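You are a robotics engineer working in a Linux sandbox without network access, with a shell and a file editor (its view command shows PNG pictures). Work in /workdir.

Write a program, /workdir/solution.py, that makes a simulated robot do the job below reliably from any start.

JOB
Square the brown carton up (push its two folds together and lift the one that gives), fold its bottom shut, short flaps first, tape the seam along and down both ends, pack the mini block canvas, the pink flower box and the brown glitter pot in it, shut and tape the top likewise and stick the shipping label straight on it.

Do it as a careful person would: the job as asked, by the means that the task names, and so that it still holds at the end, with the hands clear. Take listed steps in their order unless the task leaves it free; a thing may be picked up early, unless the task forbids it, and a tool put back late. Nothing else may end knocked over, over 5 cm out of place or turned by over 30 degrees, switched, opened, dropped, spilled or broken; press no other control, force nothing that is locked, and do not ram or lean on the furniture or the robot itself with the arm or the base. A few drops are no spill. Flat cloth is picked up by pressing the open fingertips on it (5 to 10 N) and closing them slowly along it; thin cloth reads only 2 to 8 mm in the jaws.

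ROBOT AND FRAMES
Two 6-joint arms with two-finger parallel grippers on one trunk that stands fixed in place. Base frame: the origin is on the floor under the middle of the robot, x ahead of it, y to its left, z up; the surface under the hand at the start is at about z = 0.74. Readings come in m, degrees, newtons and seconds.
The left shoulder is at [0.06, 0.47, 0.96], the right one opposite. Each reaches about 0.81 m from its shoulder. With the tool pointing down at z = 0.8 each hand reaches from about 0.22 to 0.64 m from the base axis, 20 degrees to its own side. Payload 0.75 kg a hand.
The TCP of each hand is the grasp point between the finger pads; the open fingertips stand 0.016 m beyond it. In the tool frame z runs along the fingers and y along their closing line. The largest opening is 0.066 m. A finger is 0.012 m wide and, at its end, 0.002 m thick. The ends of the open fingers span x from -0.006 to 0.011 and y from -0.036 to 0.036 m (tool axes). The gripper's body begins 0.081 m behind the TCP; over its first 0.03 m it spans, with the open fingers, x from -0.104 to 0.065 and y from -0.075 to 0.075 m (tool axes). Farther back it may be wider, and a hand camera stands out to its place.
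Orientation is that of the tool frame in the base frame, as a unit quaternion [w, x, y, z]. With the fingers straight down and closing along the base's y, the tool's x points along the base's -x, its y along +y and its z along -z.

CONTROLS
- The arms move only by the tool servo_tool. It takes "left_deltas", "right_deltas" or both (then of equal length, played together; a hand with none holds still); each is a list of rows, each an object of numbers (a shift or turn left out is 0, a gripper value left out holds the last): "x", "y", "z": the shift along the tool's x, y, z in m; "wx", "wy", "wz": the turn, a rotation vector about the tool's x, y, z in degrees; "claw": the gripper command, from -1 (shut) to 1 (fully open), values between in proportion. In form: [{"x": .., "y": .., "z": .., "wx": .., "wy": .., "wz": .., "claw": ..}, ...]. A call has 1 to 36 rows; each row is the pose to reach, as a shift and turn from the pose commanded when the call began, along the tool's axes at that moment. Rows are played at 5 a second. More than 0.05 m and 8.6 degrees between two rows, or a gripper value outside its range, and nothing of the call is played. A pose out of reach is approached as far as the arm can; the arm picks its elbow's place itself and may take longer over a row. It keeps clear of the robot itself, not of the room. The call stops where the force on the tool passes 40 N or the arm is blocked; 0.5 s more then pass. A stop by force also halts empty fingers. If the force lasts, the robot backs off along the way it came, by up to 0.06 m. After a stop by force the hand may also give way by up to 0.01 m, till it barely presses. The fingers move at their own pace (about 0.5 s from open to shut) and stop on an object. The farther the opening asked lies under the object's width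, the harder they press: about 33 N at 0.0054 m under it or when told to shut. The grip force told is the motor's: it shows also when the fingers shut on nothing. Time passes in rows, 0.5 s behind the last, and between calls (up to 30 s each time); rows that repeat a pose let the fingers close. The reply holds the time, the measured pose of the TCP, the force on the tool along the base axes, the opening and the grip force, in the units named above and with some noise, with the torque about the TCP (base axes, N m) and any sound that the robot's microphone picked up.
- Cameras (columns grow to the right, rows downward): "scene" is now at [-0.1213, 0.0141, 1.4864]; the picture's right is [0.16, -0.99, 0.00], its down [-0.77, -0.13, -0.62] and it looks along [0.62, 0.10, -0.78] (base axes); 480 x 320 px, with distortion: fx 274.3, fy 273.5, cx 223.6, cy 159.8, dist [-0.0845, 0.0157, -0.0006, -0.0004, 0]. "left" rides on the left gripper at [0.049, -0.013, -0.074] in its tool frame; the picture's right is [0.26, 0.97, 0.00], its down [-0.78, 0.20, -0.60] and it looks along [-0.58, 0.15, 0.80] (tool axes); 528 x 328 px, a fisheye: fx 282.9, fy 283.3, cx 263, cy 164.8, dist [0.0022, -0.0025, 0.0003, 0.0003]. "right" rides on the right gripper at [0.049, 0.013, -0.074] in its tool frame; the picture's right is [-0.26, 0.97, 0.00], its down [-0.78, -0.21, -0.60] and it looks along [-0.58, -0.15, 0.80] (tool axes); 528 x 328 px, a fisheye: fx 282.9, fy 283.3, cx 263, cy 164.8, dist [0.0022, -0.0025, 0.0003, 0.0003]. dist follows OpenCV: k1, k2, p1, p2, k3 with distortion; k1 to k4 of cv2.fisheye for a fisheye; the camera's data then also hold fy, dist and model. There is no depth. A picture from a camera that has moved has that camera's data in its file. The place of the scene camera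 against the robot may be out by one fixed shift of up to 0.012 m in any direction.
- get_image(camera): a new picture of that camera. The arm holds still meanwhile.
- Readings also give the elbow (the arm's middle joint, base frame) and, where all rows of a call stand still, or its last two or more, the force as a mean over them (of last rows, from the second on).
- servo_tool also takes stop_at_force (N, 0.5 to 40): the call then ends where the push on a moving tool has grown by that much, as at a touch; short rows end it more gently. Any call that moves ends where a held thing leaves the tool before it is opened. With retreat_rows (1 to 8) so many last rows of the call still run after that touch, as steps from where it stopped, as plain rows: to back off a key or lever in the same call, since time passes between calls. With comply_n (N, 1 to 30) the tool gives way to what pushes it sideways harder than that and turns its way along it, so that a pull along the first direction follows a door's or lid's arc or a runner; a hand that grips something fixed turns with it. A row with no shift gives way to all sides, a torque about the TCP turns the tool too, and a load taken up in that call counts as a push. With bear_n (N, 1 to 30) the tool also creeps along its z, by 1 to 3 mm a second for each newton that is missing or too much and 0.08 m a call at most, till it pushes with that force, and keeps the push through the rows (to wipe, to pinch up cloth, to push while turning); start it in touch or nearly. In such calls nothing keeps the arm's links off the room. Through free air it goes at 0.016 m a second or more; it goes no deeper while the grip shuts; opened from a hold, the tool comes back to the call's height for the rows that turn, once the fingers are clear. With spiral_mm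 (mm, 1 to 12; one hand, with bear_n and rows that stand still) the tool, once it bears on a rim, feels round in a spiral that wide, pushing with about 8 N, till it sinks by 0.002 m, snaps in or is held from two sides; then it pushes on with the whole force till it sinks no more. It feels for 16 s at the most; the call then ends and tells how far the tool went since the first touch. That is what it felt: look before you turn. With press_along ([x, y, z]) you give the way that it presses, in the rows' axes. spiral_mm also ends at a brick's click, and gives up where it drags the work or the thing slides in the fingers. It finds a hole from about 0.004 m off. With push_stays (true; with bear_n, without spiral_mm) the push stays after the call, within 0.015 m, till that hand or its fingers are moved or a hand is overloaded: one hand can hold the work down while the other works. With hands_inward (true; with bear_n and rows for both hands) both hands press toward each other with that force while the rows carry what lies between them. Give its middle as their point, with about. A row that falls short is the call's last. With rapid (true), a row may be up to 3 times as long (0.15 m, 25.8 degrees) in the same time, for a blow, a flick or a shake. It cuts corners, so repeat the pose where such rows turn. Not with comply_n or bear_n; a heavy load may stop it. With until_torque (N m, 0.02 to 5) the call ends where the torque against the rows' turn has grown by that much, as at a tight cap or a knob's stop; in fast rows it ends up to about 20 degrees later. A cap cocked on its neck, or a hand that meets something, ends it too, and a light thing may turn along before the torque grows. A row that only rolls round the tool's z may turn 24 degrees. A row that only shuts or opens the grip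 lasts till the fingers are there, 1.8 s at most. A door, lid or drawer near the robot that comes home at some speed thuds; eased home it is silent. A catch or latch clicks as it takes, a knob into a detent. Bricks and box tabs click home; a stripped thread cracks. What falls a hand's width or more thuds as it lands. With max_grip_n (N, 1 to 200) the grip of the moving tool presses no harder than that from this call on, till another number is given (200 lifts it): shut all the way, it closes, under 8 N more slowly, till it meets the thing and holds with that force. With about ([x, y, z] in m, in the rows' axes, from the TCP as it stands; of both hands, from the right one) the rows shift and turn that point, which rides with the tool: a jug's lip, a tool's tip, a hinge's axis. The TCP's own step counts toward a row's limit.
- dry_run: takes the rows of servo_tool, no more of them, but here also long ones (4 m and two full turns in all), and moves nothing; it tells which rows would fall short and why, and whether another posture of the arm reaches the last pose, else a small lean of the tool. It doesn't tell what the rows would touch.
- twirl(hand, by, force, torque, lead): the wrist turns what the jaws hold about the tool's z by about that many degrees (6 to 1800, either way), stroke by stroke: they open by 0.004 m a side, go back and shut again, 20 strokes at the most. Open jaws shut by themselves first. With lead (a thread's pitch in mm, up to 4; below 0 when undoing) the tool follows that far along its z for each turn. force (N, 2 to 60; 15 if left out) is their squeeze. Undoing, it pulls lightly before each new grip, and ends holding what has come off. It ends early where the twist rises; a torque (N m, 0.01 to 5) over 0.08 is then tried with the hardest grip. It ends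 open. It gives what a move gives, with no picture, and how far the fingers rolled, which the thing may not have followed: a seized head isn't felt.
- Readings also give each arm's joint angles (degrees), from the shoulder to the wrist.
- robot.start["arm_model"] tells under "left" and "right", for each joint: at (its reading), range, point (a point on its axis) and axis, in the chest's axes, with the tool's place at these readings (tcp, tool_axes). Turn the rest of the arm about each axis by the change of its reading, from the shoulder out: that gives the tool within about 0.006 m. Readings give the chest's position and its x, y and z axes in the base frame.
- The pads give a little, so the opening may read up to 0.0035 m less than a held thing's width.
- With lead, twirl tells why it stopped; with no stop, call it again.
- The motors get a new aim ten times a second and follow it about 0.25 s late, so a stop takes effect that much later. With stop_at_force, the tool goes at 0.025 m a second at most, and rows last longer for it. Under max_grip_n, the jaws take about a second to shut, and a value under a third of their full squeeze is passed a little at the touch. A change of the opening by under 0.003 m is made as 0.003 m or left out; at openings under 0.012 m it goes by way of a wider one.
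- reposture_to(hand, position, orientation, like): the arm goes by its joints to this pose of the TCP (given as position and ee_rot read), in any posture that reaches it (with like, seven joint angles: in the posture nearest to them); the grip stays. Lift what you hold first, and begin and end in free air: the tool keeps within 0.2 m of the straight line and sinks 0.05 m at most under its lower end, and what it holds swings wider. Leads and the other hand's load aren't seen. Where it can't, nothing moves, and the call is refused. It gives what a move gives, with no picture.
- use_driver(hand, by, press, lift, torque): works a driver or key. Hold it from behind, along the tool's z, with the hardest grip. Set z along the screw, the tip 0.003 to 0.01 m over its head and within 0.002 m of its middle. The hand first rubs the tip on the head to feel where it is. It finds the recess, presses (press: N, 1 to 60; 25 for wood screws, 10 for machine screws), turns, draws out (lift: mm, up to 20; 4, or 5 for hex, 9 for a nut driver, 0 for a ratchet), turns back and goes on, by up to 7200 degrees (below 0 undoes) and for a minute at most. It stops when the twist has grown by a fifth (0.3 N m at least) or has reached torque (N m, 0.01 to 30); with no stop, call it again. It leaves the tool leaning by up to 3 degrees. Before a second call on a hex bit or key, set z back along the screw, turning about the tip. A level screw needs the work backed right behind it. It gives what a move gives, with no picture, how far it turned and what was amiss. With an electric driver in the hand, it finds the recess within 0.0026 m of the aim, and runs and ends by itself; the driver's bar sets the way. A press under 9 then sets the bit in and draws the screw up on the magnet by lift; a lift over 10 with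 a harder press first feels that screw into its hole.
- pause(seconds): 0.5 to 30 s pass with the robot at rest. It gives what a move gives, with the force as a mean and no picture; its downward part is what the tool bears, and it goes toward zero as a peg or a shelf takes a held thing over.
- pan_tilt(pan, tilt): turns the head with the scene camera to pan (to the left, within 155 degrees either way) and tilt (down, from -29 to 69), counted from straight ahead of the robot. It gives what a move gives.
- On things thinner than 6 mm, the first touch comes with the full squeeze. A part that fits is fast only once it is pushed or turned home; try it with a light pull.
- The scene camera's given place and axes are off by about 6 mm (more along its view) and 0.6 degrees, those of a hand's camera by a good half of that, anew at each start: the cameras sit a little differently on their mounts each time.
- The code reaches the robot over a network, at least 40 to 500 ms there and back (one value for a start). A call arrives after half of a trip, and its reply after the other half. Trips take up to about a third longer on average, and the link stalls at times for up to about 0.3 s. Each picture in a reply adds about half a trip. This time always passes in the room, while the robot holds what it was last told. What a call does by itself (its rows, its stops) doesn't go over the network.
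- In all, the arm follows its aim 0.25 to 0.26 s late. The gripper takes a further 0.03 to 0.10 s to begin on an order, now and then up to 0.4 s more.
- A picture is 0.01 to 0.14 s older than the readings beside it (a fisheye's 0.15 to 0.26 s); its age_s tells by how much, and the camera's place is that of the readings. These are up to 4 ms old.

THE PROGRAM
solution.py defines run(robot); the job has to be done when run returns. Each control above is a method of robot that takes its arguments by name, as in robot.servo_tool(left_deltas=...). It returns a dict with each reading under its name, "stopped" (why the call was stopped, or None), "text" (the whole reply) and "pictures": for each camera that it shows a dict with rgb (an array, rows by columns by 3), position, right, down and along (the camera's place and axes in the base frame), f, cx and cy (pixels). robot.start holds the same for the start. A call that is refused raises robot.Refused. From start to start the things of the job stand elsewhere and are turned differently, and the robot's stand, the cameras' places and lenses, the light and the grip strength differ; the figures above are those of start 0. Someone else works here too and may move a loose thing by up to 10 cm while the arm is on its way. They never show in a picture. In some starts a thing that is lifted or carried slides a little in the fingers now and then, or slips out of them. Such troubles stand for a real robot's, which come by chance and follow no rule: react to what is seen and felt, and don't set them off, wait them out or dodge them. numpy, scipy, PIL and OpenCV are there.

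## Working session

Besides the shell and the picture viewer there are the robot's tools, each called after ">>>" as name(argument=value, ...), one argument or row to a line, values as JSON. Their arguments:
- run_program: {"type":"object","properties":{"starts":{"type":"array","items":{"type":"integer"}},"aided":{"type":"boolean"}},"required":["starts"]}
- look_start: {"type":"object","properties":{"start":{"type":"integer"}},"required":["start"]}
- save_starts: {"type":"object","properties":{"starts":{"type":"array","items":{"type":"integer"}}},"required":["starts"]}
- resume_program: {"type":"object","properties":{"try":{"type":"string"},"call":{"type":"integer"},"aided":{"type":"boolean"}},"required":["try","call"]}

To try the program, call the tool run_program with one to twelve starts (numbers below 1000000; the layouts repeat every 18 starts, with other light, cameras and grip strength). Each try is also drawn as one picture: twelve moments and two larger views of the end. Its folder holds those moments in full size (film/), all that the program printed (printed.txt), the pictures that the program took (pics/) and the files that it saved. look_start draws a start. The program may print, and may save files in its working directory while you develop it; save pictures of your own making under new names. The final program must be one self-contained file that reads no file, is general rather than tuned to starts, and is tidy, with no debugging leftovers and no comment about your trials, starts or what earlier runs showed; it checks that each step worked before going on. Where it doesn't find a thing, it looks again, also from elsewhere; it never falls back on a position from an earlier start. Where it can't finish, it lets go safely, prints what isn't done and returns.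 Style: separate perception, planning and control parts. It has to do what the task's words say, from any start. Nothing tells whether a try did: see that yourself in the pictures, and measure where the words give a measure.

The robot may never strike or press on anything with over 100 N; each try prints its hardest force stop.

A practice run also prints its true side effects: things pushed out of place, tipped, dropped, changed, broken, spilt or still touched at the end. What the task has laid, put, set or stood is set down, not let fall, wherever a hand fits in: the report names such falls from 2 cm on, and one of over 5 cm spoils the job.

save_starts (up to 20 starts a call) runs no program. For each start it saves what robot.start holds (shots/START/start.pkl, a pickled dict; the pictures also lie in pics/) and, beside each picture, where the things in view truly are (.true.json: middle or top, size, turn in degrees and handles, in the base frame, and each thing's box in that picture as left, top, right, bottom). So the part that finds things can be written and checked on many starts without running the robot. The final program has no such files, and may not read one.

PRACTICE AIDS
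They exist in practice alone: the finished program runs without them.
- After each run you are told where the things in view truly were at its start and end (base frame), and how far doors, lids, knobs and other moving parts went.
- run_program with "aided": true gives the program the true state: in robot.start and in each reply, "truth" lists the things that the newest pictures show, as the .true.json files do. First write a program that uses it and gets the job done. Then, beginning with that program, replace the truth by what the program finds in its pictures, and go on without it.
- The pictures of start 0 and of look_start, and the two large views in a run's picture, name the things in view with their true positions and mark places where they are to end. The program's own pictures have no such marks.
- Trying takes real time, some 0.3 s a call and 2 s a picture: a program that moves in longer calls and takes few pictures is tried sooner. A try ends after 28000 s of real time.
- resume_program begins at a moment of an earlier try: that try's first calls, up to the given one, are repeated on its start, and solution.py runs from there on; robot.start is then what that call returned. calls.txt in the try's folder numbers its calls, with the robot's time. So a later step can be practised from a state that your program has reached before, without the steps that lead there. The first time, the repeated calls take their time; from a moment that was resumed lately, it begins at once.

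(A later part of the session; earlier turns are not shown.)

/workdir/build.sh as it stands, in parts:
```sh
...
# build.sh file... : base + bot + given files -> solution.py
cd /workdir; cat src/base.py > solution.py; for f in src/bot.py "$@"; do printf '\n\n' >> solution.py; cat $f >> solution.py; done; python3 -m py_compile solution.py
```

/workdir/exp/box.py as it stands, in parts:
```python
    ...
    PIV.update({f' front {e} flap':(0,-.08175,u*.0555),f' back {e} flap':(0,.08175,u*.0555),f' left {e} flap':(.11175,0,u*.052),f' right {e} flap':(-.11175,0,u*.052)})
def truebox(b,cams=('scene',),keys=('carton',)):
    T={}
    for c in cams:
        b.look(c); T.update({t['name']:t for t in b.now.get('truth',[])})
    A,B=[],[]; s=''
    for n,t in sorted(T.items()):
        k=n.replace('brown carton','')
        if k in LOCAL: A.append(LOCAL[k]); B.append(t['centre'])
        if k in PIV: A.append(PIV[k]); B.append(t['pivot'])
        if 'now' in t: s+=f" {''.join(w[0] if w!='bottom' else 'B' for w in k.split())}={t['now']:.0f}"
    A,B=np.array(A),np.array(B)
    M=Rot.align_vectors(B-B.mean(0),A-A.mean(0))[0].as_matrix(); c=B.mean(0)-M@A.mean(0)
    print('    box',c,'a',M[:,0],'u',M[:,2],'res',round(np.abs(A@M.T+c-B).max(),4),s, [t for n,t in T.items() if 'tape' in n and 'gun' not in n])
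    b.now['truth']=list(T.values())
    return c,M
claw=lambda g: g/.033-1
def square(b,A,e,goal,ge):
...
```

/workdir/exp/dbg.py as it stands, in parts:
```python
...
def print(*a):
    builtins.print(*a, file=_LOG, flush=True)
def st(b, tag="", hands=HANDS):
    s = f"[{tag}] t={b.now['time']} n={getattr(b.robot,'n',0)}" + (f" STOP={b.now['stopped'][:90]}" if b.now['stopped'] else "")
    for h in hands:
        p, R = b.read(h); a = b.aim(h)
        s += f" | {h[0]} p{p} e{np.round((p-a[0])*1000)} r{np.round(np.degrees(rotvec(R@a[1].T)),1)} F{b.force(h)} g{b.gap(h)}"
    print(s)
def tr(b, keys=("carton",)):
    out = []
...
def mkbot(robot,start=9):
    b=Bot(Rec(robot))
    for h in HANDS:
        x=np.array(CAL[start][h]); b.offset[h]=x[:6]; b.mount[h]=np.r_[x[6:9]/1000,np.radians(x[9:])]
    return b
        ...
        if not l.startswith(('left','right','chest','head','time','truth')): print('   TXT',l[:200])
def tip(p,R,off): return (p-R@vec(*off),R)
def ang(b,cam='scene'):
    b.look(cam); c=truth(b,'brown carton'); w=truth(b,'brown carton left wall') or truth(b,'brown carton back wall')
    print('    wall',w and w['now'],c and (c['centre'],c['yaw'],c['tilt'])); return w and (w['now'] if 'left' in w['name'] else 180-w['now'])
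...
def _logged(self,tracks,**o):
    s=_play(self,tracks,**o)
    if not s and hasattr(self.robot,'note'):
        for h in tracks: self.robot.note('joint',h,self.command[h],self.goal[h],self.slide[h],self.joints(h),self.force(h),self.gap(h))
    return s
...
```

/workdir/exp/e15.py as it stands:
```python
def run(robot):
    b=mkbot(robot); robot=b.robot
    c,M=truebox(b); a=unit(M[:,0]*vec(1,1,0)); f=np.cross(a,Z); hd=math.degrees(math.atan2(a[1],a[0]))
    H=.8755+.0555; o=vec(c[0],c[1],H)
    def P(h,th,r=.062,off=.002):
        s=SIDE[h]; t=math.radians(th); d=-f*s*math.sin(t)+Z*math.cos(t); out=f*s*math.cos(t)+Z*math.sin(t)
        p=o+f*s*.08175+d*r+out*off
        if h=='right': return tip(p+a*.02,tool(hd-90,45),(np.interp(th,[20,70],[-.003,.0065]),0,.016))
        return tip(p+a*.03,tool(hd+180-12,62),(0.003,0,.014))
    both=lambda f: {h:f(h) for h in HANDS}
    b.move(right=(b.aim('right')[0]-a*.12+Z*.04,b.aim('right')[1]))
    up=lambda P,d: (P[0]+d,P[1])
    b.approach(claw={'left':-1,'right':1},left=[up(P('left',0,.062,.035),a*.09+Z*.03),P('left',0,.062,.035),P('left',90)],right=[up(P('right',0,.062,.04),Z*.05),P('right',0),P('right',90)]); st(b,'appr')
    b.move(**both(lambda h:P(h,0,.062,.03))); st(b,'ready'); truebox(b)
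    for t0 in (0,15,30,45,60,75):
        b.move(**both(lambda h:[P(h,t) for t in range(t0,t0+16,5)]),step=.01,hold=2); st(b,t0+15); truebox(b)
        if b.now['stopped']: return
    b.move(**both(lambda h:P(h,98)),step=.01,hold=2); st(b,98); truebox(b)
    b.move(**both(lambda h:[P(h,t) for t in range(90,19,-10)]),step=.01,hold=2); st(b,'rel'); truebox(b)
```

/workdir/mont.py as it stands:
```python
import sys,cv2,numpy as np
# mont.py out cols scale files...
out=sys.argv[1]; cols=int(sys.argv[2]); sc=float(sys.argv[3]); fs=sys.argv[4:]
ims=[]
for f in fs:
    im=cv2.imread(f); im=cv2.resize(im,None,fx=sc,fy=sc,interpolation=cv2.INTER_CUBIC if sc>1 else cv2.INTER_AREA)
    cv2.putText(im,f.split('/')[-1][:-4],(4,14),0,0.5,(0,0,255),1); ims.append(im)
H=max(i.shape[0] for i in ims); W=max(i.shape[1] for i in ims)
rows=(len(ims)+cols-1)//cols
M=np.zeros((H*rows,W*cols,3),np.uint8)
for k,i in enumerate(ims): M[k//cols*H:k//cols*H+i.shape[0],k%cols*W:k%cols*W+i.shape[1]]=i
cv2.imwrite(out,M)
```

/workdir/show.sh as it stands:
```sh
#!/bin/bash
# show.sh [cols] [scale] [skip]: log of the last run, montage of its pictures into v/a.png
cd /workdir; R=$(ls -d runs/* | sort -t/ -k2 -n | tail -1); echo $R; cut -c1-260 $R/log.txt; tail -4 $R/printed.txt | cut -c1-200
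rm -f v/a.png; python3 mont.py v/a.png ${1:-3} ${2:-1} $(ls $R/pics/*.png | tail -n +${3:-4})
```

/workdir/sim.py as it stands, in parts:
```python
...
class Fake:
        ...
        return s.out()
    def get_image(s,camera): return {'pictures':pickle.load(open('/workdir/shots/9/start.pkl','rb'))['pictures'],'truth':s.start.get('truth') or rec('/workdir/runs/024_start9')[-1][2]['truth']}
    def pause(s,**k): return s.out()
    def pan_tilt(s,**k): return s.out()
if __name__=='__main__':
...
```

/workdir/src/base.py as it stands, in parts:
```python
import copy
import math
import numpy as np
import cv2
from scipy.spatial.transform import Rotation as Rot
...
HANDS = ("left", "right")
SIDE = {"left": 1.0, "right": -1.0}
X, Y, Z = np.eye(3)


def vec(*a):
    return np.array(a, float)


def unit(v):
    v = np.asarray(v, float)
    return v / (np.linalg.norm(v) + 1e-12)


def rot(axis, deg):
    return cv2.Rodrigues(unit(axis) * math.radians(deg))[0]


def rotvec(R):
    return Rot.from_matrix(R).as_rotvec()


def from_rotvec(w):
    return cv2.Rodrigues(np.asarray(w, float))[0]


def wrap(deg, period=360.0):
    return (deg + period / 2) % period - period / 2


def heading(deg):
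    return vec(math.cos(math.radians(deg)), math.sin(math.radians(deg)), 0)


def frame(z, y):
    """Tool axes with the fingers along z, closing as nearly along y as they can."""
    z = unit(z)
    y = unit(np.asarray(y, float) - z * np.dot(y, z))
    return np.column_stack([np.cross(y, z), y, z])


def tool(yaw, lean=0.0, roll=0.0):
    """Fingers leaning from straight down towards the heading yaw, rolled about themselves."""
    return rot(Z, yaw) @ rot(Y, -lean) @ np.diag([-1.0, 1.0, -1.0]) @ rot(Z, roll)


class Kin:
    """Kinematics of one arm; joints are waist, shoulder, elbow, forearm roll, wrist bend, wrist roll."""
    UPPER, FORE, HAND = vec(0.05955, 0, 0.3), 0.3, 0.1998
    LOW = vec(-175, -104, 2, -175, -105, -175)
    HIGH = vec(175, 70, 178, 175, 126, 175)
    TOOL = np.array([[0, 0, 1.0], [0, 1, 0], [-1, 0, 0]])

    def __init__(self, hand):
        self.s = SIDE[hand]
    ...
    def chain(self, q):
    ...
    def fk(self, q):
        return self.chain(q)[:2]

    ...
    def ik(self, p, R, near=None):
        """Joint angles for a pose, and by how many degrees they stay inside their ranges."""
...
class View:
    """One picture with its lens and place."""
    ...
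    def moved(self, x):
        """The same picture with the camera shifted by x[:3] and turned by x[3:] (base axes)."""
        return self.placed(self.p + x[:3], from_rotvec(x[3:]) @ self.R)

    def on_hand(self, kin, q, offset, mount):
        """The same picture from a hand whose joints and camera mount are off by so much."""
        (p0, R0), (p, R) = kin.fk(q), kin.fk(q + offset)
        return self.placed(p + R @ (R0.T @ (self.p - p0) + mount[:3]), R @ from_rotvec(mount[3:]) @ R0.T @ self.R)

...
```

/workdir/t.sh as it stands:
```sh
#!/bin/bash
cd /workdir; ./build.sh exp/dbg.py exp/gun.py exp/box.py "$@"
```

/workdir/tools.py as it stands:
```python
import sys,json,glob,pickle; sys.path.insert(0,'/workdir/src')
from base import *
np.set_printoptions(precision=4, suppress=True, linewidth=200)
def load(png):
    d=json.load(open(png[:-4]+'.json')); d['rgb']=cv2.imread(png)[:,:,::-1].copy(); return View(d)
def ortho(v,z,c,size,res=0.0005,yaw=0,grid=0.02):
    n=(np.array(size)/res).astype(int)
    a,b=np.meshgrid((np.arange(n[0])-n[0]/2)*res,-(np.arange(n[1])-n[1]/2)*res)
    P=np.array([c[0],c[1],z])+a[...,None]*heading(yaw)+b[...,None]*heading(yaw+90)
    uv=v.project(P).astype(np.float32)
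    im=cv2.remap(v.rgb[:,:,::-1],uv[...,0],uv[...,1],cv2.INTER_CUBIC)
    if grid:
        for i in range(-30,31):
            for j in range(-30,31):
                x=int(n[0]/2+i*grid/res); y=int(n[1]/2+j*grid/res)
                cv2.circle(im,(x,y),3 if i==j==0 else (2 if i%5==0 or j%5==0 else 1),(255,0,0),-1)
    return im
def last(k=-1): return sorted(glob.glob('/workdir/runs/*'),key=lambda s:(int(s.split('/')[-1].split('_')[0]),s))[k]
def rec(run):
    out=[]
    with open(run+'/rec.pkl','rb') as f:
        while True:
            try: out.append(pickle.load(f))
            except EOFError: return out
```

```bash
cd /workdir && cp src/bot.py v/bot_old.py && python3 - <<'E'
s=open('src/base.py').read()
s=s.replace("import math\n","import math\nfrom collections import namedtuple\n")
s=s.replace("X, Y, Z = np.eye(3)\n","X, Y, Z = np.eye(3)\nZERO = np.zeros(3)\nPose = namedtuple(\"Pose\", \"p R claw push\", defaults=(None, ZERO))\n")
open('src/base.py','w').write(s)
E
cat > src/bot.py <<'E'
class Unreachable(Exception):
    pass


class Bot:
    """Moves the hands through true poses in the base frame, making up for the give, sag and friction of the joints."""
    GIVE = vec(0.8, 0.29, 0.3, 1.0, 1.3, 5.4)
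    SAG = vec(0, 0.156, 0.12, 0.6, 0.45, 0)
    FRICTION = vec(0.17, 0.08, 0.33, 0.15, 0.17, 0.12)
    LOADED_FRICTION = vec(0, 0.1, 0, 0, 0, 0)

    def __init__(self, robot):
        self.robot = robot
        self.now = dict(robot.start)
        self.kin = {h: Kin(h) for h in HANDS}
        self.offset = {h: np.zeros(6) for h in HANDS}
        self.mount = {h: np.zeros(6) for h in HANDS}
        self.head = np.zeros(6)
        self.heard = ""
        self.command, self.goal, self.slide, self.push, self.burden = {}, {}, {}, {}, {}
        for h in HANDS:
            self.carry(h)
            self.resync(h)

    def carry(self, hand, weight=0.0, centre=ZERO, contact=ZERO):
        """Tells what the hand holds: its weight, its centre and the point that pushes (tool axes)."""
        self.burden[hand] = weight, centre, contact

    def told(self, hand):
        w, x, y, z = self.now[hand + "_ee_rot"]
        return np.array(self.now[hand + "_position"], float), Rot.from_quat([x, y, z, w]).as_matrix()

    def joints(self, hand):
        near = np.array(self.now[hand + "_joint angles"], float)[[0, 1, 3, 4, 5, 6]]
        q = self.kin[hand].ik(*self.told(hand), near)[0]
        return q if np.abs(q - near).max() < 0.5 else near

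    def read(self, hand):
        return Pose(*self.kin[hand].fk(self.joints(hand) + self.offset[hand]))

    def aimed_joints(self, hand):
        return self.goal[hand] + self.offset[hand]

    def aim(self, hand):
        return Pose(*self.kin[hand].fk(self.aimed_joints(hand)), None, self.push[hand])

    def force(self, hand):
        return np.array(self.now[hand + "_ft_force"], float)

    def gap(self, hand):
        return self.now[hand + "_finger_gap"]

    def resync(self, hand):
        """Works out the commanded joint angles from the readings and the load on the motors."""
        q = self.joints(hand)
        _, _, points, axes = self.kin[hand].chain(q)
        load = np.r_[np.cross(axes, points[3] - points)[:3] @ self.force(hand), axes[3:] @ self.now[hand + "_ft_torque"]]
        self.command[hand] = q - self.GIVE * load - self.SAG * self.kin[hand].weight(q)
        self.goal[hand], self.slide[hand], self.push[hand] = q, np.zeros(6), ZERO

    def commands(self, hand, track):
        """For each row: the joint command, its goal, the way the joints slide and the push."""
        last, slide, out = self.goal[hand], self.slide[hand], []
        held, centre, contact = self.burden[hand]
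        for q, _, push in track:
            q = q - self.offset[hand]
            p, R, points, axes = self.kin[hand].chain(q)
            effort = np.cross(axes, p + R @ contact - points) @ push + np.cross(axes, p + R @ centre - points) @ Z * held
            weight = self.kin[hand].weight(q)
            slide, last = np.clip(slide + (q - last) / 0.2, -1, 1), q
            friction = slide * (self.FRICTION + self.LOADED_FRICTION * abs(weight))
            out.append((q - self.SAG * weight + self.GIVE * effort + friction, q, slide, push))
        return out

    def call(self, name, **arguments):
        reply = getattr(self.robot, name)(**arguments)
        self.heard += "".join(line for line in reply["text"].splitlines() if line.startswith("heard"))
        self.now.update(reply)

    def look(self, camera):
        self.call("get_image", camera=camera)
        view = View(self.now["pictures"][camera])
        if camera == "scene":
            return view.moved(self.head)
        return view.on_hand(self.kin[camera], self.joints(camera), self.offset[camera], self.mount[camera])

    def play(self, tracks, **options):
        """tracks: hand -> (true joint angles, claw, push) for each row. Returns why it stopped, or None."""
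        commands = {h: self.commands(h, t) for h, t in tracks.items()}
        poses = {h: [self.kin[h].fk(c[0]) for c in commands[h]] for h in tracks}
        n, i = len(next(iter(tracks.values()))), 0
        while i < n:
            origin = {h: self.kin[h].fk(self.command[h]) for h in tracks}
            rows, j = {h: [] for h in tracks}, i
            while j < n and len(rows[next(iter(tracks))]) < 32:
                if j > i and any(np.linalg.norm(rotvec(origin[h][1].T @ poses[h][j][1])) > 2.0 for h in tracks):
                    break
                legs = {h: (poses[h][j - 1] if j > i else origin[h], poses[h][j]) for h in tracks}
                parts = max(pieces(a, b, 0.049, 8.4) for a, b in legs.values())
                for h, (a, b) in legs.items():
                    rows[h] += [self.row(origin[h], between(a, b, (k + 1) / parts), tracks[h][j][1]) for k in range(parts)]
                j += 1
            self.call("servo_tool", **{h + "_deltas": r for h, r in rows.items()}, **options)
            if self.now["stopped"]:
                for h in tracks:
                    self.resync(h)
                return self.now["stopped"]
            for h in tracks:
                self.command[h], self.goal[h], self.slide[h], self.push[h] = commands[h][j - 1]
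            i = j
        return None

    @staticmethod
    def row(origin, pose, claw):
        values = np.r_[origin[1].T @ (pose[0] - origin[0]), np.degrees(rotvec(origin[1].T @ pose[1]))]
        row = dict(zip(("x", "y", "z", "wx", "wy", "wz"), map(float, values)))
        return row if claw is None else dict(row, claw=float(claw))

    def solve(self, hand, pose, near):
        q, margin = self.kin[hand].ik(pose[0], pose[1], near)
        if self.kin[hand].margin(q - self.offset[hand]) < 1.0 or margin < -8:
            raise Unreachable(f"the {hand} hand does not reach {np.round(pose[0], 3)} (joints {np.round(q)})")
        return q

    def move(self, step=0.027, turn=6.0, hold=0, options=None, **ways):
        """ways: hand -> pose or list of poses, joined by straight lines; both hands pass their n-th poses together."""
        ways = {h: [self.aim(h)] + (w if isinstance(w, list) else [w]) for h, w in ways.items()}
        tracks = {h: [] for h in ways}
        last = {h: self.aimed_joints(h) for h in ways}
        for k in range(1, len(next(iter(ways.values())))):
            n = max(max(pieces(w[k - 1], w[k], step, turn), math.ceil(np.linalg.norm(w[k].push - w[k - 1].push) / 3))
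                    for w in ways.values())
            for h, w in ways.items():
                for t in np.arange(1, n + 1) / n:
                    pose = between(w[k - 1], w[k], t)
                    last[h] = self.solve(h, pose, last[h])
                    tracks[h].append((last[h], w[k].claw, w[k - 1].push * (1 - t) + w[k].push * t))
        for track in tracks.values():
            track += [track[-1]] * hold
        return self.play(tracks, **(options or {}))

    def grip(self, hand, claw, rows=3, **options):
        return self.play({hand: [(self.aimed_joints(hand), claw, self.push[hand])] * rows}, **options)

    def posture(self, hand, poses):
        """Joint angles at the first pose from which all the poses can be passed best, and their margin."""
        kin, best = self.kin[hand], []
        first = kin.ik(*poses[0][:2])[0]
        for q in (first, vec(*first[:3], wrap(first[3] + 180), -first[4], wrap(first[5] + 180))):
            track, worst = [q], 1e3
            for a, b in zip(poses[:1] + poses, poses):
                n = pieces(a, b, 0.04, 10)
                for t in np.arange(1, n + 1) / n:
                    q, margin = kin.ik(*between(a, b, t), track[-1])
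                    margin = min(margin, kin.margin(q - self.offset[hand]))
                    worst = min(worst, margin, 45 - np.abs(q - track[-1]).max())
                    track.append(q)
            best.append((min(worst, 15) - 0.01 * np.abs(track[1] - self.aimed_joints(hand)).max(), worst, track[1]))
        _, margin, q = max(best, key=lambda o: o[0])
        return q, margin

    def travel(self, **goals):
        """Goes by the joints, through free air; goals: hand -> (joint angles, claw)."""
        starts, n = {h: self.aimed_joints(h) for h in goals}, 2
        for h, (q, _) in goals.items():
            poses = [self.kin[h].fk(starts[h] + (q - starts[h]) * t) for t in np.linspace(0, 1, 21)]
            for a, b in zip(poses, poses[1:]):
                n = max(n, 20 * np.linalg.norm(b[0] - a[0]) / 0.04, 20 * np.degrees(np.linalg.norm(rotvec(a[1].T @ b[1]))) / 7.5)
            n = max(n, np.abs(q - starts[h]).max() / 8)
        n = math.ceil(n)
        return self.play({h: [(starts[h] + (q - starts[h]) * k / n, claw, ZERO) for k in range(1, n + 1)]
                          for h, (q, claw) in goals.items()})

    def approach(self, **ways):
        """Travels to the first poses of these ways, in postures that suit the whole of them."""
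        goals = {}
        for h, poses in ways.items():
            q, margin = self.posture(h, poses)
            if margin < 0:
                raise Unreachable(f"the {h} hand cannot go its way from {np.round(poses[0][0], 3)} ({margin:.0f})")
            goals[h] = q, poses[0].claw
        return self.travel(**goals)
E
python3 - <<'E'
s=open('/workdir/src/base.py').read()
s=s.replace('''class Kin:''','''def pieces(a, b, step, turn):
    """Into how many steps the way between two poses has to be split."""
    angle = math.degrees(np.linalg.norm(rotvec(a[1].T @ b[1])))
    return max(1, math.ceil(max(np.linalg.norm(b[0] - a[0]) / step, angle / turn) - 0.01))


def between(a, b, t):
    return a[0] + (b[0] - a[0]) * t, a[1] @ from_rotvec(rotvec(a[1].T @ b[1]) * t)


def shifted(pose, by):
    return pose._replace(p=pose.p + by, push=ZERO)


def claw_for(gap):
    return gap / 0.033 - 1


def bearing(v):
    return math.degrees(math.atan2(v[1], v[0]))


class Kin:''')
open('/workdir/src/base.py','w').write(s)
E
cat > exp/gun.py <<'E'
ROLLER=vec(.140,-.051,0); GRIP=vec(-.04,-.0175,-.009); GLEAN=35; GCOM=vec(.03,-.005,0); GW=4.0
def gunpose(roller,back,tilt,gz,push=ZERO):
    gz=unit(gz); gx0=-unit(back); G=np.column_stack([gx0,np.cross(gz,gx0),gz])@rot(Z,-tilt)
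    return Pose(roller+G@(GRIP-ROLLER), G@tool(0,GLEAN),None,push)
def campose(h,eye,at,roll=0):
    d=unit(at-eye); s=SIDE[h]
    yaw=math.degrees(math.atan2(d[1],d[0])); lean=math.degrees(math.acos(-d[2]))
    R=tool(yaw,lean,roll); c=unit(vec(-.42,.14*s,.9)); ax=np.cross(c,Z)
    R=R@rot(ax,math.degrees(math.acos(c[2])))
    return Pose(eye-R@vec(.049,-.013*s,-.074),R)
def holdgun(b):
    T=tool(0,GLEAN).T; b.carry('right',GW,T@(GCOM-GRIP),T@(ROLLER-GRIP))
def takegun(b,c=vec(.464,-.511,.769),yaw=10,lift=.2):
    G=rot(Z,yaw); h=c+G@GRIP; R=tool(yaw,GLEAN)
    b.approach(right=[Pose(h+Z*.2,R,.6),Pose(h,R)])
    b.move(right=Pose(h+Z*.05,R))
    b.move(right=Pose(h,R),step=.015,hold=2)
    b.grip('right',-1,4); holdgun(b)
    b.move(right=Pose(h+Z*lift,R),step=.012); st(b,'lift',['right'])
E
python3 - <<'E'
s=open('/workdir/exp/dbg.py').read()
s=s.replace("def tip(p,R,off): return (p-R@vec(*off),R)","def tip(p,R,off,claw=None,push=ZERO): return Pose(p-R@vec(*off),R,claw,push)")
s=s.replace("self.joints(h),self.force(h),self.gap(h))","self.joints(h),self.force(h),self.gap(h),self.push[h],self.burden[h])")
s=s.replace('''        s += f" | {h[0]} p{p}''','''        s += f" | {h[0]} p{p}''').replace("    print(s)\ndef tr","    print(s,b.heard); b.heard=''\ndef tr")
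open('/workdir/exp/dbg.py','w').write(s)
s=open('/workdir/exp/box.py').read()
s=s[:s.index('claw=lambda')]
s+='''both=lambda f: {h:f(h) for h in HANDS}
def level(M):
    return unit(M[:,0]*vec(1,1,0))
def square(b,A,e,goal,ge):
    """A: middle of the left fold; e: direction to the right fold"""
    gl,gr=.005,.0155
    OL,OR=(.002,-gl/2-.002,.014),(.002,gr/2+.002,.014)
    yaw=lambda e: bearing(e)+90
    L=lambda A,e,d,z,lean=30: tip(vec(*(A+e*d)[:2],z),rot(Z,yaw(e))@rot(X,-lean)@tool(0),OL,claw_for(gl))
    RR=lambda A,e,d,z,lean=30: tip(vec(*(A+e*d)[:2],z),rot(Z,yaw(e))@rot(X,lean)@tool(0),OR,claw_for(gr))
    def arc(A,e,th,push,lean=30,radial=False):
        a=math.radians(th); p=vec(.22+.16*math.cos(a),.16*math.sin(a)); p=p-unit(p-vec(.22*radial,0))*push
        return RR(A,e,p[0],.7435+p[1],lean)
    b.move(left=L(A,e,-.01,.80),right=RR(A,e,.39,.80))
    b.move(left=L(A,e,-.007,.7465),right=RR(A,e,.387,.7495),step=.015,hold=2); st(b,'down')
    b.move(left=L(A,e,.008,.7465),right=RR(A,e,.355,.7505),step=.004,hold=2); st(b,'sq')
    b.move(left=[L(A,e,.008,.7465)]*2,right=[RR(A,e,.352,.765),RR(A,e,.35,.785)],step=.005,hold=2); st(b,'lift')
    assert ang(b)>6
    l,r=[],[]
    for th in np.arange(20,96,5):
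        t=np.clip((th-30)/50,0,1); At=A+(goal-A)*t; et=unit(e+(ge-e)*t)
        l.append(L(At,et,.004,np.interp(th,[20,30,80,95],[.750,.759,.759,.754]),np.interp(th,[55,85],[30,42]))); r.append(arc(At,et,th,.012))
    b.move(left=l,right=r,step=.012,hold=2); st(b,'open')
    assert ang(b)>70
    A,e=goal,ge
    b.move(right=arc(A,e,100,.010,radial=True),step=.008)
    P=b.aim('left'); b.move(left=[shifted(P,-e*.04+Z*.04),shifted(P,-e*.16+Z*.18)])
    lean=lambda t: np.interp(t,[100,140],[30,10])
    b.move(right=[arc(A,e,t,.008,lean(t),True) for t in np.arange(100,141,4)],step=.012,hold=3); st(b,'over',['right']); ang(b)
    b.move(right=[arc(A,e,t,-.003,lean(t),True) for t in np.arange(140,99,-4)]+[arc(A,e,90,-.03,30,True)],step=.012,hold=1); st(b,'back',['right']); ang(b)
    b.move(right=shifted(b.aim('right'),e*.08+Z*.03))
def hug(c,M,at,side,off,force,x):
    """x: direction of the hand camera"""
    a=M[:,0]*side; z=unit(-a+x*(.3 if side<0 else .1)); R=frame(z,np.cross(z,x))
    return Pose(c+M@vec(0,*at)+a*(.1135+off)-R@vec(.002,0,.016),R,1,-a*force)
def turn1(b,goal,ga):
    c,M=truebox(b); a=level(M); M=np.column_stack([a,Z,np.cross(a,Z)]); c=vec(c[0],c[1]-.004,.8235)
    P=lambda c,M,off,F=0: {h:hug(c,M,(.035,0),SIDE[h],off,F,M[:,2]) for h in HANDS}
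    dy=wrap(bearing(ga)-bearing(a)); S=(-.004,7)
    way=[P(c+Z*.06,M,.05),P(c,M,.02),P(c,M,0),P(c,M,*S)]
    for t in np.linspace(0,1,10):
        Mt=rot(Z,dy*t)@rot(a,90*t)@M; ct=c+(goal-c)*t; ct[2]=.74+.03+.0835*abs(Mt[2,1])+.1355*abs(Mt[2,2])
        way.append(P(ct,Mt,*S))
    ct[2]=.8755; way+=[P(ct,Mt,*S),P(ct,Mt,0),P(ct,Mt,.02),P(ct+Z*.03,Mt,.06)]
    W=lambda i,j: {h:[w[h] for w in way[i:j]] for h in HANDS}
    b.approach(**W(0,99)); st(b,'appr')
    b.move(**W(1,2),hold=1); b.move(**W(2,4),step=.006,hold=2); st(b,'hug'); truebox(b)
    b.move(**W(4,5),step=.01); b.move(**W(5,14),step=.02,turn=5,hold=2); st(b,'turned'); truebox(b)
    b.move(**W(14,15),step=.006,hold=2); st(b,'set')
    b.move(**W(15,17),step=.008); b.move(**W(17,18)); st(b,'free')
def shorts(b,top,wait,H=.8755+.052):
    c,M=truebox(b); a=level(M); hd=bearing(a)
    def P(h,th,r=.062,lean=45,off=.002,F=0):
        s=SIDE[h]; t=math.radians(th); d=-a*s*math.sin(t)+Z*math.cos(t); o=a*s*math.cos(t)+Z*math.sin(t)
        p=vec(c[0],c[1],H)+a*s*.11175+d*r+o*off
        return tip(p,tool(hd+90+90*s,lean),(np.interp(th,[20,70],[-.003,.0065]),0,.016),1,-o*F*min(1,th/20))
    b.approach(**both(lambda h:[P(h,0,off=.03),P(h,45),P(h,90),P(h,140,.03,30)])); st(b,'appr')
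    rr=lambda t: np.interp(t,[70,120],[.062,.04]); ll=lambda t:np.interp(t,[90,135,155],[45,30,22])
    b.move(**both(lambda h:[P(h,t,rr(t),ll(t),F=.28/rr(t)) for t in range(0,top+1,5)]),step=.01,hold=2); st(b,top); truebox(b)
    for w in wait:
        b.move(**both(lambda h:P(h,top,rr(top),ll(top),F=.28/rr(top))),step=.01)
        b.call('pause',seconds=w); truebox(b)
        b.move(**both(lambda h:[P(h,t,rr(t),ll(t)) for t in range(top,49,-10)]),step=.01,hold=2); st(b,'rel'); truebox(b)
    b.move(**both(lambda h:shifted(b.aim(h),a*SIDE[h]*.08+Z*.06)))
def longs(b,H=.8755+.0555):
    c,M=truebox(b); a=level(M); f=np.cross(a,Z); hd=bearing(a); o=vec(c[0],c[1],H)
    def P(h,th,r=.062,off=.002,F=0):
        s=SIDE[h]; t=math.radians(th); d=-f*s*math.sin(t)+Z*math.cos(t); out=f*s*math.cos(t)+Z*math.sin(t)
        p=o+f*s*.08175+d*r+out*off; F=-out*F*min(1,th/20)
        if h=='right': return tip(p+a*.03,tool(hd-90,45),(np.interp(th,[20,70],[-.003,.0065]),0,.016),1,F)
        return tip(p+a*.03,tool(hd+180-5,62),(0.003,0,.014),-1,F)
    b.approach(left=[shifted(P('left',0,off=.035),a*.09+Z*.03),P('left',0,off=.035),P('left',90)],right=[shifted(P('right',0,off=.04),Z*.06),P('right',0),P('right',90)]); st(b,'appr')
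    b.move(**both(lambda h:P(h,0,off=.025))); st(b,'ready')
    for t0 in (0,30,60):
        b.move(**both(lambda h:[P(h,t,F=6) for t in range(t0,t0+31,5)]),step=.008,hold=2); st(b,t0+30); truebox(b)
    b.move(**both(lambda h:P(h,93,F=8)),step=.01,hold=2); st(b,93); truebox(b)
    b.move(**both(lambda h:[P(h,t) for t in range(90,29,-10)]),step=.01,hold=2); st(b,'rel'); truebox(b)
    b.move(right=shifted(b.aim('right'),-f*.05-a*.1+Z*.08),left=shifted(b.aim('left'),f*.02+a*.05+Z*.08))
def press(b,TOP=.9345,s=.07):
    c,M=truebox(b); a=level(M); o=vec(c[0],c[1],TOP)
    L=lambda z,F=0: tip(o+a*s+Z*z,tool(bearing(a)+180,55),(.0065,0,.016),1,-Z*F)
    b.approach(left=[L(.10),L(0)]); b.move(left=L(.055))
    b.move(left=[L(.02,5),L(0,17)],step=.008,hold=2); st(b,'pressed',['left']); truebox(b)
    return L
'''
open('/workdir/exp/box.py','w').write(s)
E
cat exp/e12.py; cat > exp/e19.py <<'E'
def run(robot):
    b=mkbot(robot); robot=b.robot
    b.call('pan_tilt',pan=-10,tilt=48)
    square(b,vec(.45,.02,0),-Y,vec(.44,-.075,0),-Y)
    turn1(b,vec(.39,-.18,0),heading(97))
    shorts(b,135,(1,10,30))
    longs(b)
    L=press(b)
    for w in (10,30,30):
        b.move(left=L(0,17),step=.008); b.call('pause',seconds=w); b.move(left=L(.055),step=.008,hold=3); truebox(b)
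E
```

```text
def run(robot):
    b=mkbot(robot); robot=b.robot
    square(b,vec(.41,.02,0),-Y,vec(.40,-.075,0),-Y)
    c,M=truebox(b)
    turn1(b,c,M,vec(.40,-.17,0),heading(120))
```

```bash
cd /workdir && sed -i 's/square(b,vec(.45,.02,0),-Y,vec(.44,-.075,0),-Y)/square(b,vec(.41,.02,0),-Y,vec(.40,-.075,0),-Y)/' exp/e19.py && sed -i "s/def pan_tilt(s,\*\*k): return s.out()/def pan_tilt(s,**k): return s.out()/; s/return {'pictures':pickle/return {'text':'','pictures':pickle/" sim.py && ./t.sh exp/e19.py && python3 sim.py 9 2>&1 | tail -5
```

```text
                                                                               ~~^^^^^^^^^^
  File "/workdir/solution.py", line 395, in st
    p, R = b.read(h); a = b.aim(h)
    ^^^^
ValueError: too many values to unpack (expected 2)
```

```bash
cd /workdir && python3 - <<'E'
s=open('exp/dbg.py').read()
s=s.replace("p, R = b.read(h); a","p, R = b.read(h)[:2]; a")
s=s.replace("def ang(b,cam='scene'):\n","def fake(b): return b.robot.r.__class__.__name__=='Fake'\ndef ang(b,cam='scene'):\n    if fake(b): return 90\n")
open('exp/dbg.py','w').write(s)
s=open('exp/box.py').read()
s=s.replace("keys=('carton',)):\n    T={}","keys=('carton',)):\n    if fake(b) and hasattr(b,'expect'): return b.expect\n    T={}")
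s=s.replace("    A,e=goal,ge\n","    A,e=goal,ge; b.expect=(A+e*.11+vec(.025,0,.8235),np.column_stack([-e,Z,np.cross(-e,Z)]))\n")
s=s.replace("    ct[2]=.8755; way+=","    ct[2]=.8755; b.expect=(ct,Mt); way+=")
open('exp/box.py','w').write(s)
E
./t.sh exp/e19.py && python3 sim.py 9 2>&1 | tail -5
```

```text
    b.approach(left=[shifted(P('left',0,off=.035),a*.09+Z*.03),P('left',0,off=.035),P('left',90)],right=[shifted(P('right',0,off=.04),Z*.06),P('right',0),P('right',90)]); st(b,'appr')
    ~~~~~~~~~~^^^^^^^^^^^^^^^^^^^^^^^^^^^^^^^^^^^^^^^^^^^^^^^^^^^^^^^^^^^^^^^^^^^^^^^^^^^^^^^^^^^^^^^^^^^^^^^^^^^^^^^^^^^^^^^^^^^^^^^^^^^^^^^^^^^^^^^^^^^^^^^^^^^^^^^^^^^
  File "/workdir/solution.py", line 382, in approach
    raise Unreachable(f"the {h} hand cannot go its way from {np.round(poses[0][0], 3)} ({margin:.0f})")
<run_path>.Unreachable: the left hand cannot go its way from [ 0.491 -0.036  1.032] (-54)
```

```bash
cd /workdir && cat > r3.py <<'E'
from tools import *
K=Kin('left')
for hd in (97,105):
  a=heading(hd); f=np.cross(a,Z); o=vec(.39,-.18,.931)
  for dy in (-12,-5,10,20):
   for name,p in (('pre',o+f*.117+Z*.09+a*.12),('0',o+f*.117+Z*.062+a*.03),('90',o+f*.02+a*.03)):
    R=tool(hd+180+dy,62); q,m=K.ik(p-R[:,2]*.014,R); print(hd,dy,name,q.round(),round(m))
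E
python3 r3.py
```

```text
97 -12 pre [ 36.  45.  46.  59.  62. -75.] 25
97 -12 0 [ 42.  67.  11.  51.  65. -59.] -107
97 -12 90 [ 50.  51.  53.  64.  44. -81.] 19
97 -5 pre [ 38.  40.  56.  59.  53. -75.] 30
97 -5 0 [ 44.  66.  11.  46.  59. -53.] -49
97 -5 90 [ 52.  47.  60.  66.  35. -80.] 23
97 10 pre [ 42.  32.  69.  56.  33. -67.] 38
97 10 0 [ 48.  53.  37.  39.  37. -45.] 17
97 10 90 [ 56.  42.  69.  63.  16. -71.] 28
97 20 pre [ 45.  29.  74.  46.  22. -53.] 41
97 20 0 [ 51.  49.  45.  24.  27. -28.] 21
97 20 90 [ 60.  41.  71.  26.   6. -28.] 29
105 -12 pre [ 38.  34.  67.  62.  49. -79.] 36
105 -12 0 [ 43.  58.  27.  49.  53. -59.] 7
105 -12 90 [ 52.  46.  63.  67.  33. -81.] 24
105 -5 pre [ 40.  30.  73.  62.  40. -76.] 40
105 -5 0 [ 45.  51.  40.  48.  42. -58.] 19
105 -5 90 [ 54.  43.  68.  68.  24. -79.] 27
105 10 pre [ 45.  25.  81.  54.  22. -62.] 45
105 10 0 [ 50.  44.  53.  33.  25. -38.] 26
105 10 90 [ 60.  41.  73.  44.   7. -47.] 29
105 20 pre [ 49.  24.  83.  26.  12. -28.] 46
105 20 0 [53. 43. 56.  5. 19. -6.] 27
105 20 90 [ 63.  41.  72. -54.   9.  58.] 29
```

```bash
cd /workdir && sed -i 's/vec(.39,-.18,0),heading(97)/vec(.39,-.17,0),heading(110)/' exp/e19.py && sed -i "s/tool(hd+180-5,62)/tool(hd+180-10,62)/" exp/box.py && ./t.sh exp/e19.py && python3 sim.py 9 2>&1 | tail -5
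```

```text
ok 121 s
```

>>> run_program(
  starts=[9],
  aided=true,
)

```text
start 9: the program ran to its end; ended at 246 s after 78 calls; force stops 0; side effects: none; picture: runs/039_start9/film.png
truly, at the start (base frame, m): brown carton middle [0.435, -0.09, 0.742], turned -90.0 degrees; mini block canvas middle [0.35, 0.1, 0.757], turned -87.0 degrees; brown carton inside top [0.385, -0.09, 0.823], turned -90.0 degrees; pink flower box middle [0.408, 0.21, 0.757], turned -159.0 degrees; brown glitter pot middle [0.517, 0.065, 0.76], turned 143.0 degrees; shipping label middle [0.545, 0.175, 0.815], turned -90.0 degrees; label feeder middle [0.571, 0.175, 0.777], turned -90.0 degrees; brown carton left bottom flap middle [0.343, -0.06, 0.748], turned to 0.0 degrees (shut 90.0, open 0.0); brown carton back bottom flap middle [0.339, -0.25, 0.751], turned to 0.0 degrees (shut 90.0, open 0.0); brown carton front bottom flap middle [0.339, -0.09, 0.742], turned to 0.0 degrees (shut 90.0, open 0.0); brown carton left wall middle [0.435, -0.06, 0.748], turned to 2.0 degrees (shut 90.0, open 0.0); brown carton back wall middle [0.435, -0.25, 0.751], turned to 178.0 degrees (shut 90.0, open 0.0); brown carton left top flap middle [0.527, -0.06, 0.748], turned to 0.0 degrees (shut 90.0, open 0.0); brown carton front top flap middle [0.531, -0.09, 0.742], turned to 0.0 degrees (shut 90.0, open 0.0); brown carton back top flap middle [0.531, -0.25, 0.751], turned to 0.0 degrees (shut 90.0, open 0.0)
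truly, at the end (base frame, m): brown carton middle [0.335, -0.172, 0.876], turned -71.0 degrees; mini block canvas middle [0.35, 0.1, 0.757], turned -87.0 degrees; brown carton inside top [0.412, -0.145, 0.926], turned -71.0 degrees; pink flower box middle [0.408, 0.21, 0.757], turned -159.0 degrees; brown glitter pot middle [0.517, 0.065, 0.76], turned 143.0 degrees; shipping label middle [0.545, 0.175, 0.815], turned -90.0 degrees; brown carton left bottom flap middle [0.389, -0.078, 0.93], turned to 87.6 degrees (shut 90.0, open 0.0); brown carton front bottom flap middle [0.366, -0.161, 0.956], turned to 53.3 degrees (shut 90.0, open 0.0); brown carton back bottom flap middle [0.459, -0.13, 0.956], turned to 53.3 degrees (shut 90.0, open 0.0); brown carton left wall middle [0.376, -0.04, 0.876], turned to 89.7 degrees (shut 90.0, open 0.0); brown carton right bottom flap middle [0.436, -0.213, 0.93], turned to 87.6 degrees (shut 90.0, open 0.0); brown carton back wall middle [0.49, -0.119, 0.876], turned to 90.3 degrees (shut 90.0, open 0.0); brown carton left top flap middle [0.376, -0.04, 0.784], turned to -0.0 degrees (shut 90.0, open 0.0); brown carton right wall middle [0.449, -0.252, 0.876], turned to 89.7 degrees (shut 90.0, open 0.0); brown carton front top flap middle [0.334, -0.172, 0.78], turned to -0.4 degrees (shut 90.0, open 0.0); brown carton back top flap middle [0.485, -0.121, 0.78], turned to 6.8 degrees (shut 90.0, open 0.0)
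truly, parts that move: brown carton left bottom flap turns from 90 (shut) to 0 (open) degrees: 0 at the start, 0 to 141.1 on the way, 87.6 at the end; brown carton back bottom flap turns from 90 (shut) to 0 (open) degrees: 0 at the start, 0 to 90.3 on the way, 53.3 at the end; brown carton front bottom flap turns from 90 (shut) to 0 (open) degrees: 0 at the start, 0 to 90.3 on the way, 53.3 at the end; brown carton left wall turns from 90 (shut) to 0 (open) degrees: 2 at the start, 2 to 135 on the way, 89.7 at the end; brown carton back wall turns from 90 (shut) to 0 (open) degrees: 178 at the start, 45 to 178 on the way, 90.3 at the end; brown carton left top flap turns from 90 (shut) to 0 (open) degrees: 0 at the start, 0 to 0 on the way, -0 at the end; brown carton front top flap turns from 90 (shut) to 0 (open) degrees: 0 at the start, -12.8 to 0.9 on the way, -0.4 at the end; brown carton back top flap turns from 90 (shut) to 0 (open) degrees: 0 at the start, 0 to 18.5 on the way, 6.8 at the end
```

```bash
cd /workdir && ./show.sh 5 0.6 4 | sed 's/ res 0.00[0-9]*//; s/\[\]//'
```

```text
runs/039_start9
[down] t=6.8 n=3 | l p[0.412 0.037 0.758] e[-0. -1.  2.] r[ 0.2  0.3 -0.1] F[-9.3  9.5  9.4] g0.0048 | r p[ 0.409 -0.383  0.758] e[-3. -1.  2.] r[-0.2  0.4  0.1] F[-10.7  -3.   13.5] g0.0147 
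[sq] t=9.5 n=4 | l p[0.417 0.032 0.758] e[5. 9. 1.] r[0.4 0.4 0.4] F[-16.6  23.4  17.1] g0.0032 | r p[ 0.415 -0.374  0.758] e[  3. -24.   0.] r[-0.8  0.1 -2.5] F[ -5.  -15.3  10.7] g0.0137 
[lift] t=12.2 n=5 | l p[0.417 0.032 0.758] e[5. 9. 1.] r[0.4 0.5 0.4] F[-14.1  22.4  16.3] g0.0029 | r p[ 0.416 -0.37   0.79 ] e[  4. -25.  -2.] r[-1.1 -0.2 -2.8] F[  1.8 -13.   -5.8] g0.0135 
    wall 13.5 ([0.439, -0.09, 0.742], -90.0, 0)
[open] t=18.0 n=7 | l p[ 0.419 -0.051  0.757] e[17. 16. -5.] r[0.7 0.1 1.7] F[-8.6 18.1  8. ] g0.004 | r p[ 0.408 -0.296  0.912] e[ 6. -9.  9.] r[ 0.7 -1.  -1.8] F[ -9.1 -11.4  18.5] g0.0154 
    wall 94.0 ([0.435, -0.179, 0.744], -93.0, 1)
[over] t=25.4 n=11 | r p[ 0.41  -0.19   0.871] e[ 8.  1. 18.] r[ 1.3 -1.5 -0.5] F[-12.5 -12.7  25.2] g0.0147 
    wall 135.0 ([0.432, -0.181, 0.742], -91.0, 0)
[back] t=29.7 n=13 | r p[ 0.4   -0.311  0.939] e[-2. -0. -2.] r[-0.   0.3 -0.3] F[ 1.5  1.6 -6.3] g0.0151 
    wall 82.6 ([0.426, -0.181, 0.742], -90.0, 0)
    box [ 0.426 -0.193  0.822] a [0.003 0.999 0.036] u [ 1.    -0.003 -0.006]  bBf=0 btf=-0 bw=97 lBf=0 ltf=-0 lw=83 rBf=-0 rw=83 
[appr] t=38.8 n=18 | l p[ 0.423 -0.017  0.917] e[ 0.  1. -1.] r[0.  0.2 0.1] F[-6.1  5.2  4. ] g0.0655 | r p[ 0.416 -0.373  0.918] e[-3.  2. -0.] r[-0.   0.2 -0.4] F[2.8 0.5 2.4] g0.066 
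[hug] t=42.8 n=20 | l p[ 0.429 -0.067  0.857] e[ 6.  6. -2.] r[0.1 0.2 1. ] F[-7.3 17.9  5.5] g0.0655 | r p[ 0.419 -0.326  0.859] e[-0. -4.  0.] r[ 0.1  0.3 -0.8] F[  4.4 -10.1  -3.9] g0.066 
    box [ 0.431 -0.197  0.824] a [0.035 0.999 0.001] u [ 0.999 -0.035 -0.001]  bBf=0 btf=-0 bw=90 fBf=1 ftf=0 lBf=0 ltf=-0 lw=90 rBf=-0 
[turned] t=50.9 n=23 | l p[ 0.384 -0.037  0.909] e[4. 3. 0.] r[ 0.1 -0.4  0.3] F[-0.5  8.1  4. ] g0.0655 | r p[ 0.466 -0.285  0.909] e[  1. -10.  -3.] r[-0.  -0.4 -0.8] F[ -6.2 -10.8   2.9] g0.066 
    box [ 0.394 -0.173  0.9  ] a [-0.315  0.949  0.002] u [ 0.003  0.003 -1.   ]  bBf=0 btf=-0 bw=88 fBf=1 ftf=0 lBf=0 ltf=-0 lw=92 rBf=-0 rw=92 
[set] t=53.2 n=25 | l p[ 0.384 -0.037  0.885] e[4. 4. 6.] r[-0.8  0.   0.6] F[-10.2  22.3  10.5] g0.0655 | r p[ 0.466 -0.284  0.885] e[ 1. -9.  3.] r[ 0.3  0.4 -0.8] F[ -4.6 -13.2  10.2] g0.066 
[free] t=56.2 n=27 | l p[0.358 0.02  0.909] e[-0.  0.  0.] r[-0.2 -0.3  0.1] F[ 4.6 -6.7 -7.6] g0.0655 | r p[ 0.485 -0.337  0.911] e[-2. -2. -1.] r[ 0.1 -0.1 -0.1] F[ 1.3 -0.2 -4.9] g0.066 
    box [ 0.393 -0.171  0.876] a [-0.316  0.949  0.002] u [ 0.001  0.002 -1.   ]  bBf=0 btf=1 bw=89 fBf=1 lBf=0 ltf=-0 lw=91 rBf=-0 rw=91 
[appr] t=59.5 n=29 | l p[ 0.345 -0.023  0.997] e[ 1.  1. -2.] r[-0.  -0.1 -0.1] F[ 0.3 -0.6 -6.2] g0.0655 | r p[ 0.441 -0.317  0.998] e[-0.  1. -1.] r[-0.1  0.1  0.3] F[12.5  0.5 -0.3] g0.066 
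[135] t=66.7 n=30 | l p[ 0.361 -0.091  0.912] e[-4. -0. -6.] r[ 0.7  0.6 -0. ] F[-3.3  2.8  5. ] g0.0655 | r p[ 0.415 -0.247  0.918] e[-4.  4.  0.] r[0.1 0.2 0. ] F[-1.5  5.4  4.1] g0.066 
    box [ 0.39  -0.166  0.876] a [-0.318  0.948  0.001] u [-0.     0.001 -1.   ]  bBf=0 btf=0 bw=90 fBf=1 ftf=1 lBf=140 ltf=-0 lw=90 rBf=140 
    box [ 0.39  -0.166  0.876] a [-0.318  0.948  0.001] u [-0.     0.001 -1.   ]  bBf=0 btf=0 bw=90 fBf=1 ftf=1 lBf=141 ltf=-0 lw=90 rBf=140 
[rel] t=73.7 n=35 | l p[ 0.371 -0.105  0.979] e[ 1. -2.  1.] r[-0.3 -0.   0.1] F[  9.  -17.3  -1.2] g0.0655 | r p[ 0.413 -0.237  0.977] e[-2.  1. -2.] r[-0.   0.4  0.1] F[ 0.7  0.9 -6.2] g0.066 
    box [ 0.39  -0.166  0.876] a [-0.318  0.948  0.001] u [-0.     0.001 -1.   ]  bBf=0 btf=0 bw=90 fBf=1 ftf=1 lBf=82 ltf=-0 lw=90 rBf=82 
    box [ 0.39  -0.165  0.876] a [-0.319  0.948  0.001] u [-0.001  0.001 -1.   ]  bBf=0 btf=0 bw=90 fBf=1 ftf=1 lBf=141 ltf=-0 lw=90 rBf=140 
[rel] t=91.1 n=40 | l p[ 0.37  -0.105  0.979] e[ 0. -2.  0.] r[-0.1 -0.1  0.1] F[  9.  -16.1  -2. ] g0.0655 | r p[ 0.413 -0.238  0.978] e[-2. -0. -1.] r[0.  0.1 0.1] F[ 1.6  0.1 -5.9] g0.066 
    box [ 0.39  -0.165  0.876] a [-0.319  0.948  0.001] u [-0.001  0.001 -1.   ]  bBf=0 btf=0 bw=90 fBf=1 ftf=1 lBf=85 ltf=-0 lw=90 rBf=85 
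    box [ 0.39  -0.165  0.876] a [-0.319  0.948  0.   ] u [-0.001  0.    -1.   ]  bBf=0 btf=0 bw=91 fBf=1 ftf=1 lBf=141 ltf=-0 lw=89 rBf=140 
[rel] t=128.5 n=45 | l p[ 0.372 -0.104  0.979] e[ 2. -0.  0.] r[-0.2  0.1 -0. ] F[  9.4 -16.1  -1.9] g0.0655 | r p[ 0.413 -0.238  0.977] e[-2.  0. -2.] r[-0.2  0.3 -0.1] F[ 1.4  1.5 -5. ] g0.066 
    box [ 0.39  -0.165  0.876] a [-0.322  0.947  0.   ] u [-0.  0. -1.]  bBf=0 btf=0 bw=91 fBf=1 ftf=1 lBf=86 ltf=-0 lw=89 rBf=85 
    box [ 0.39  -0.165  0.876] a [-0.322  0.947  0.   ] u [-0.  0. -1.]  bBf=0 btf=0 bw=91 fBf=1 ftf=1 lBf=86 ltf=-0 lw=89 rBf=85 
[appr] t=135.3 n=49 | l p[ 0.462 -0.003  1.029] e[ 2. -0. -3.] r[0.3 0.4 0. ] F[-10.6   8.9  -0.4] g0.0 | r p[ 0.25  -0.179  1.062] e[-2.  1. -0.] r[-0.2 -0.3  0.3] F[2.9 8.3 1.5] g0.066 
[ready] t=136.8 n=50 | l p[ 0.478 -0.091  0.996] e[-1.  0. -7.] r[ 0.2  0.4 -0.1] F[-12.8  12.8  -1.5] g0.0 | r p[ 0.263 -0.174  1.001] e[-4.  1. -1.] r[-0.1  0.3  0.3] F[-1.1  0.7  4.4] g0.066 
[30] t=139.7 n=51 | l p[ 0.432 -0.105  0.992] e[ 4.  4. -3.] r[ 0.3  0.  -0.5] F[ 19.4 -12.6   0.9] g0.0 | r p[ 0.313 -0.154  0.99 ] e[-6.  4. -6.] r[-0.5  0.5  1.2] F[-9.7 -7.8  2. ] g0.066 
    box [ 0.388 -0.165  0.877] a [-0.367  0.93  -0.002] u [ 0.001 -0.002 -1.   ]  bBf=32 btf=1 bw=90 fBf=32 ftf=1 lBf=86 ltf=-0 lw=90 rBf=85 
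[60] t=142.4 n=53 | l p[ 0.39  -0.124  0.971] e[-16.  -8.  -2.] r[ 0.4  0.4 -1.8] F[0.7 1.5 4.1] g0.0 | r p[ 0.338 -0.145  0.973] e[-7.  3. -5.] r[-0.4  0.4  0.6] F[-7.5 -5.6  3.1] g0.066 
    box [ 0.393 -0.163  0.876] a [-0.346  0.938  0.   ] u [-0. -0. -1.]  bBf=75 btf=6 bw=89 fBf=61 ftf=-2 lBf=89 ltf=-0 lw=91 
[90] t=145.2 n=55 | l p[ 0.405 -0.118  0.967] e[ 8.  1. 25.] r[-1.8 -2.5 -0.8] F[ 5.6  3.9 25.7] g0.0 | r p[ 0.356 -0.14   0.968] e[ 1.  5. 19.] r[ 0.9 -2.1  1.2] F[-3.8 -2.7 27.8] g0.066 
    box [ 0.41  -0.157  0.874] a [-0.35   0.937 -0.   ] u [-0.012 -0.005 -1.   ]  bBf=74 btf=18 bw=89 fBf=64 ftf=-12 lBf=89 ltf=-0 lw=91 
[93] t=146.8 n=57 | l p[ 0.406 -0.118  0.967] e[ 9.  2. 28.] r[-2.3 -3.5 -0.8] F[ 8.7  0.3 29.9] g0.0 | r p[ 0.357 -0.139  0.967] e[ 2.  6. 21.] r[ 0.8 -2.6  2.2] F[-1.8  0.2 31.1] g0.066 
    box [ 0.411 -0.156  0.874] a [-0.352  0.936  0.   ] u [-0.011 -0.004 -1.   ]  bBf=74 btf=18 bw=89 fBf=65 ftf=-13 lBf=89 ltf=-0 lw=91 
[rel] t=151.2 n=59 | l p[ 0.428 -0.11   0.997] e[-0. -1.  2.] r[-0.2  0.1  0.1] F[-10.1  10.    1.7] g0.0 | r p[ 0.317 -0.157  0.994] e[-2.  1. -3.] r[-0.1  0.3  0.1] F[ 3.6  6.8 -1. ] g0.066 
    box [ 0.414 -0.154  0.882] a [-0.346  0.938 -0.   ] u [-0.099 -0.036 -0.994]  bBf=57 btf=10 bw=90 fBf=36 ftf=-1 lBf=88 ltf=-0 lw=90 rBf=87 
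    box [ 0.411 -0.146  0.876] a [-0.326  0.945  0.   ] u [-0.  0. -1.]  bBf=42 btf=6 bw=90 fBf=35 ftf=-1 lBf=86 ltf=-0 lw=90 rBf=87 
[pressed] t=159.2 n=65 | l p[ 0.38  -0.073  0.951] e[-5. -2.  2.] r[ 0.   0.2 -1.2] F[ 2.7 -0.2 27.8] g0.0657 
    box [ 0.411 -0.146  0.876] a [-0.321  0.947  0.001] u [-0.002 -0.    -1.   ]  bBf=90 btf=6 bw=90 fBf=90 ftf=-0 lBf=90 ltf=-0 lw=90 rBf=90 
    box [ 0.411 -0.146  0.876] a [-0.321  0.947  0.001] u [-0.002  0.001 -1.   ]  bBf=53 btf=6 bw=90 fBf=53 ftf=-1 lBf=88 ltf=-0 lw=90 rBf=88 
    box [ 0.411 -0.146  0.876] a [-0.321  0.947  0.002] u [-0.003  0.001 -1.   ]  bBf=53 btf=6 bw=90 fBf=53 ftf=-0 lBf=88 ltf=-0 lw=90 rBf=88 
    box [ 0.412 -0.146  0.876] a [-0.325  0.946  0.002] u [-0.002  0.001 -1.   ]  bBf=53 btf=7 bw=90 fBf=53 ftf=-0 lBf=88 ltf=-0 lw=90 rBf=88 
```

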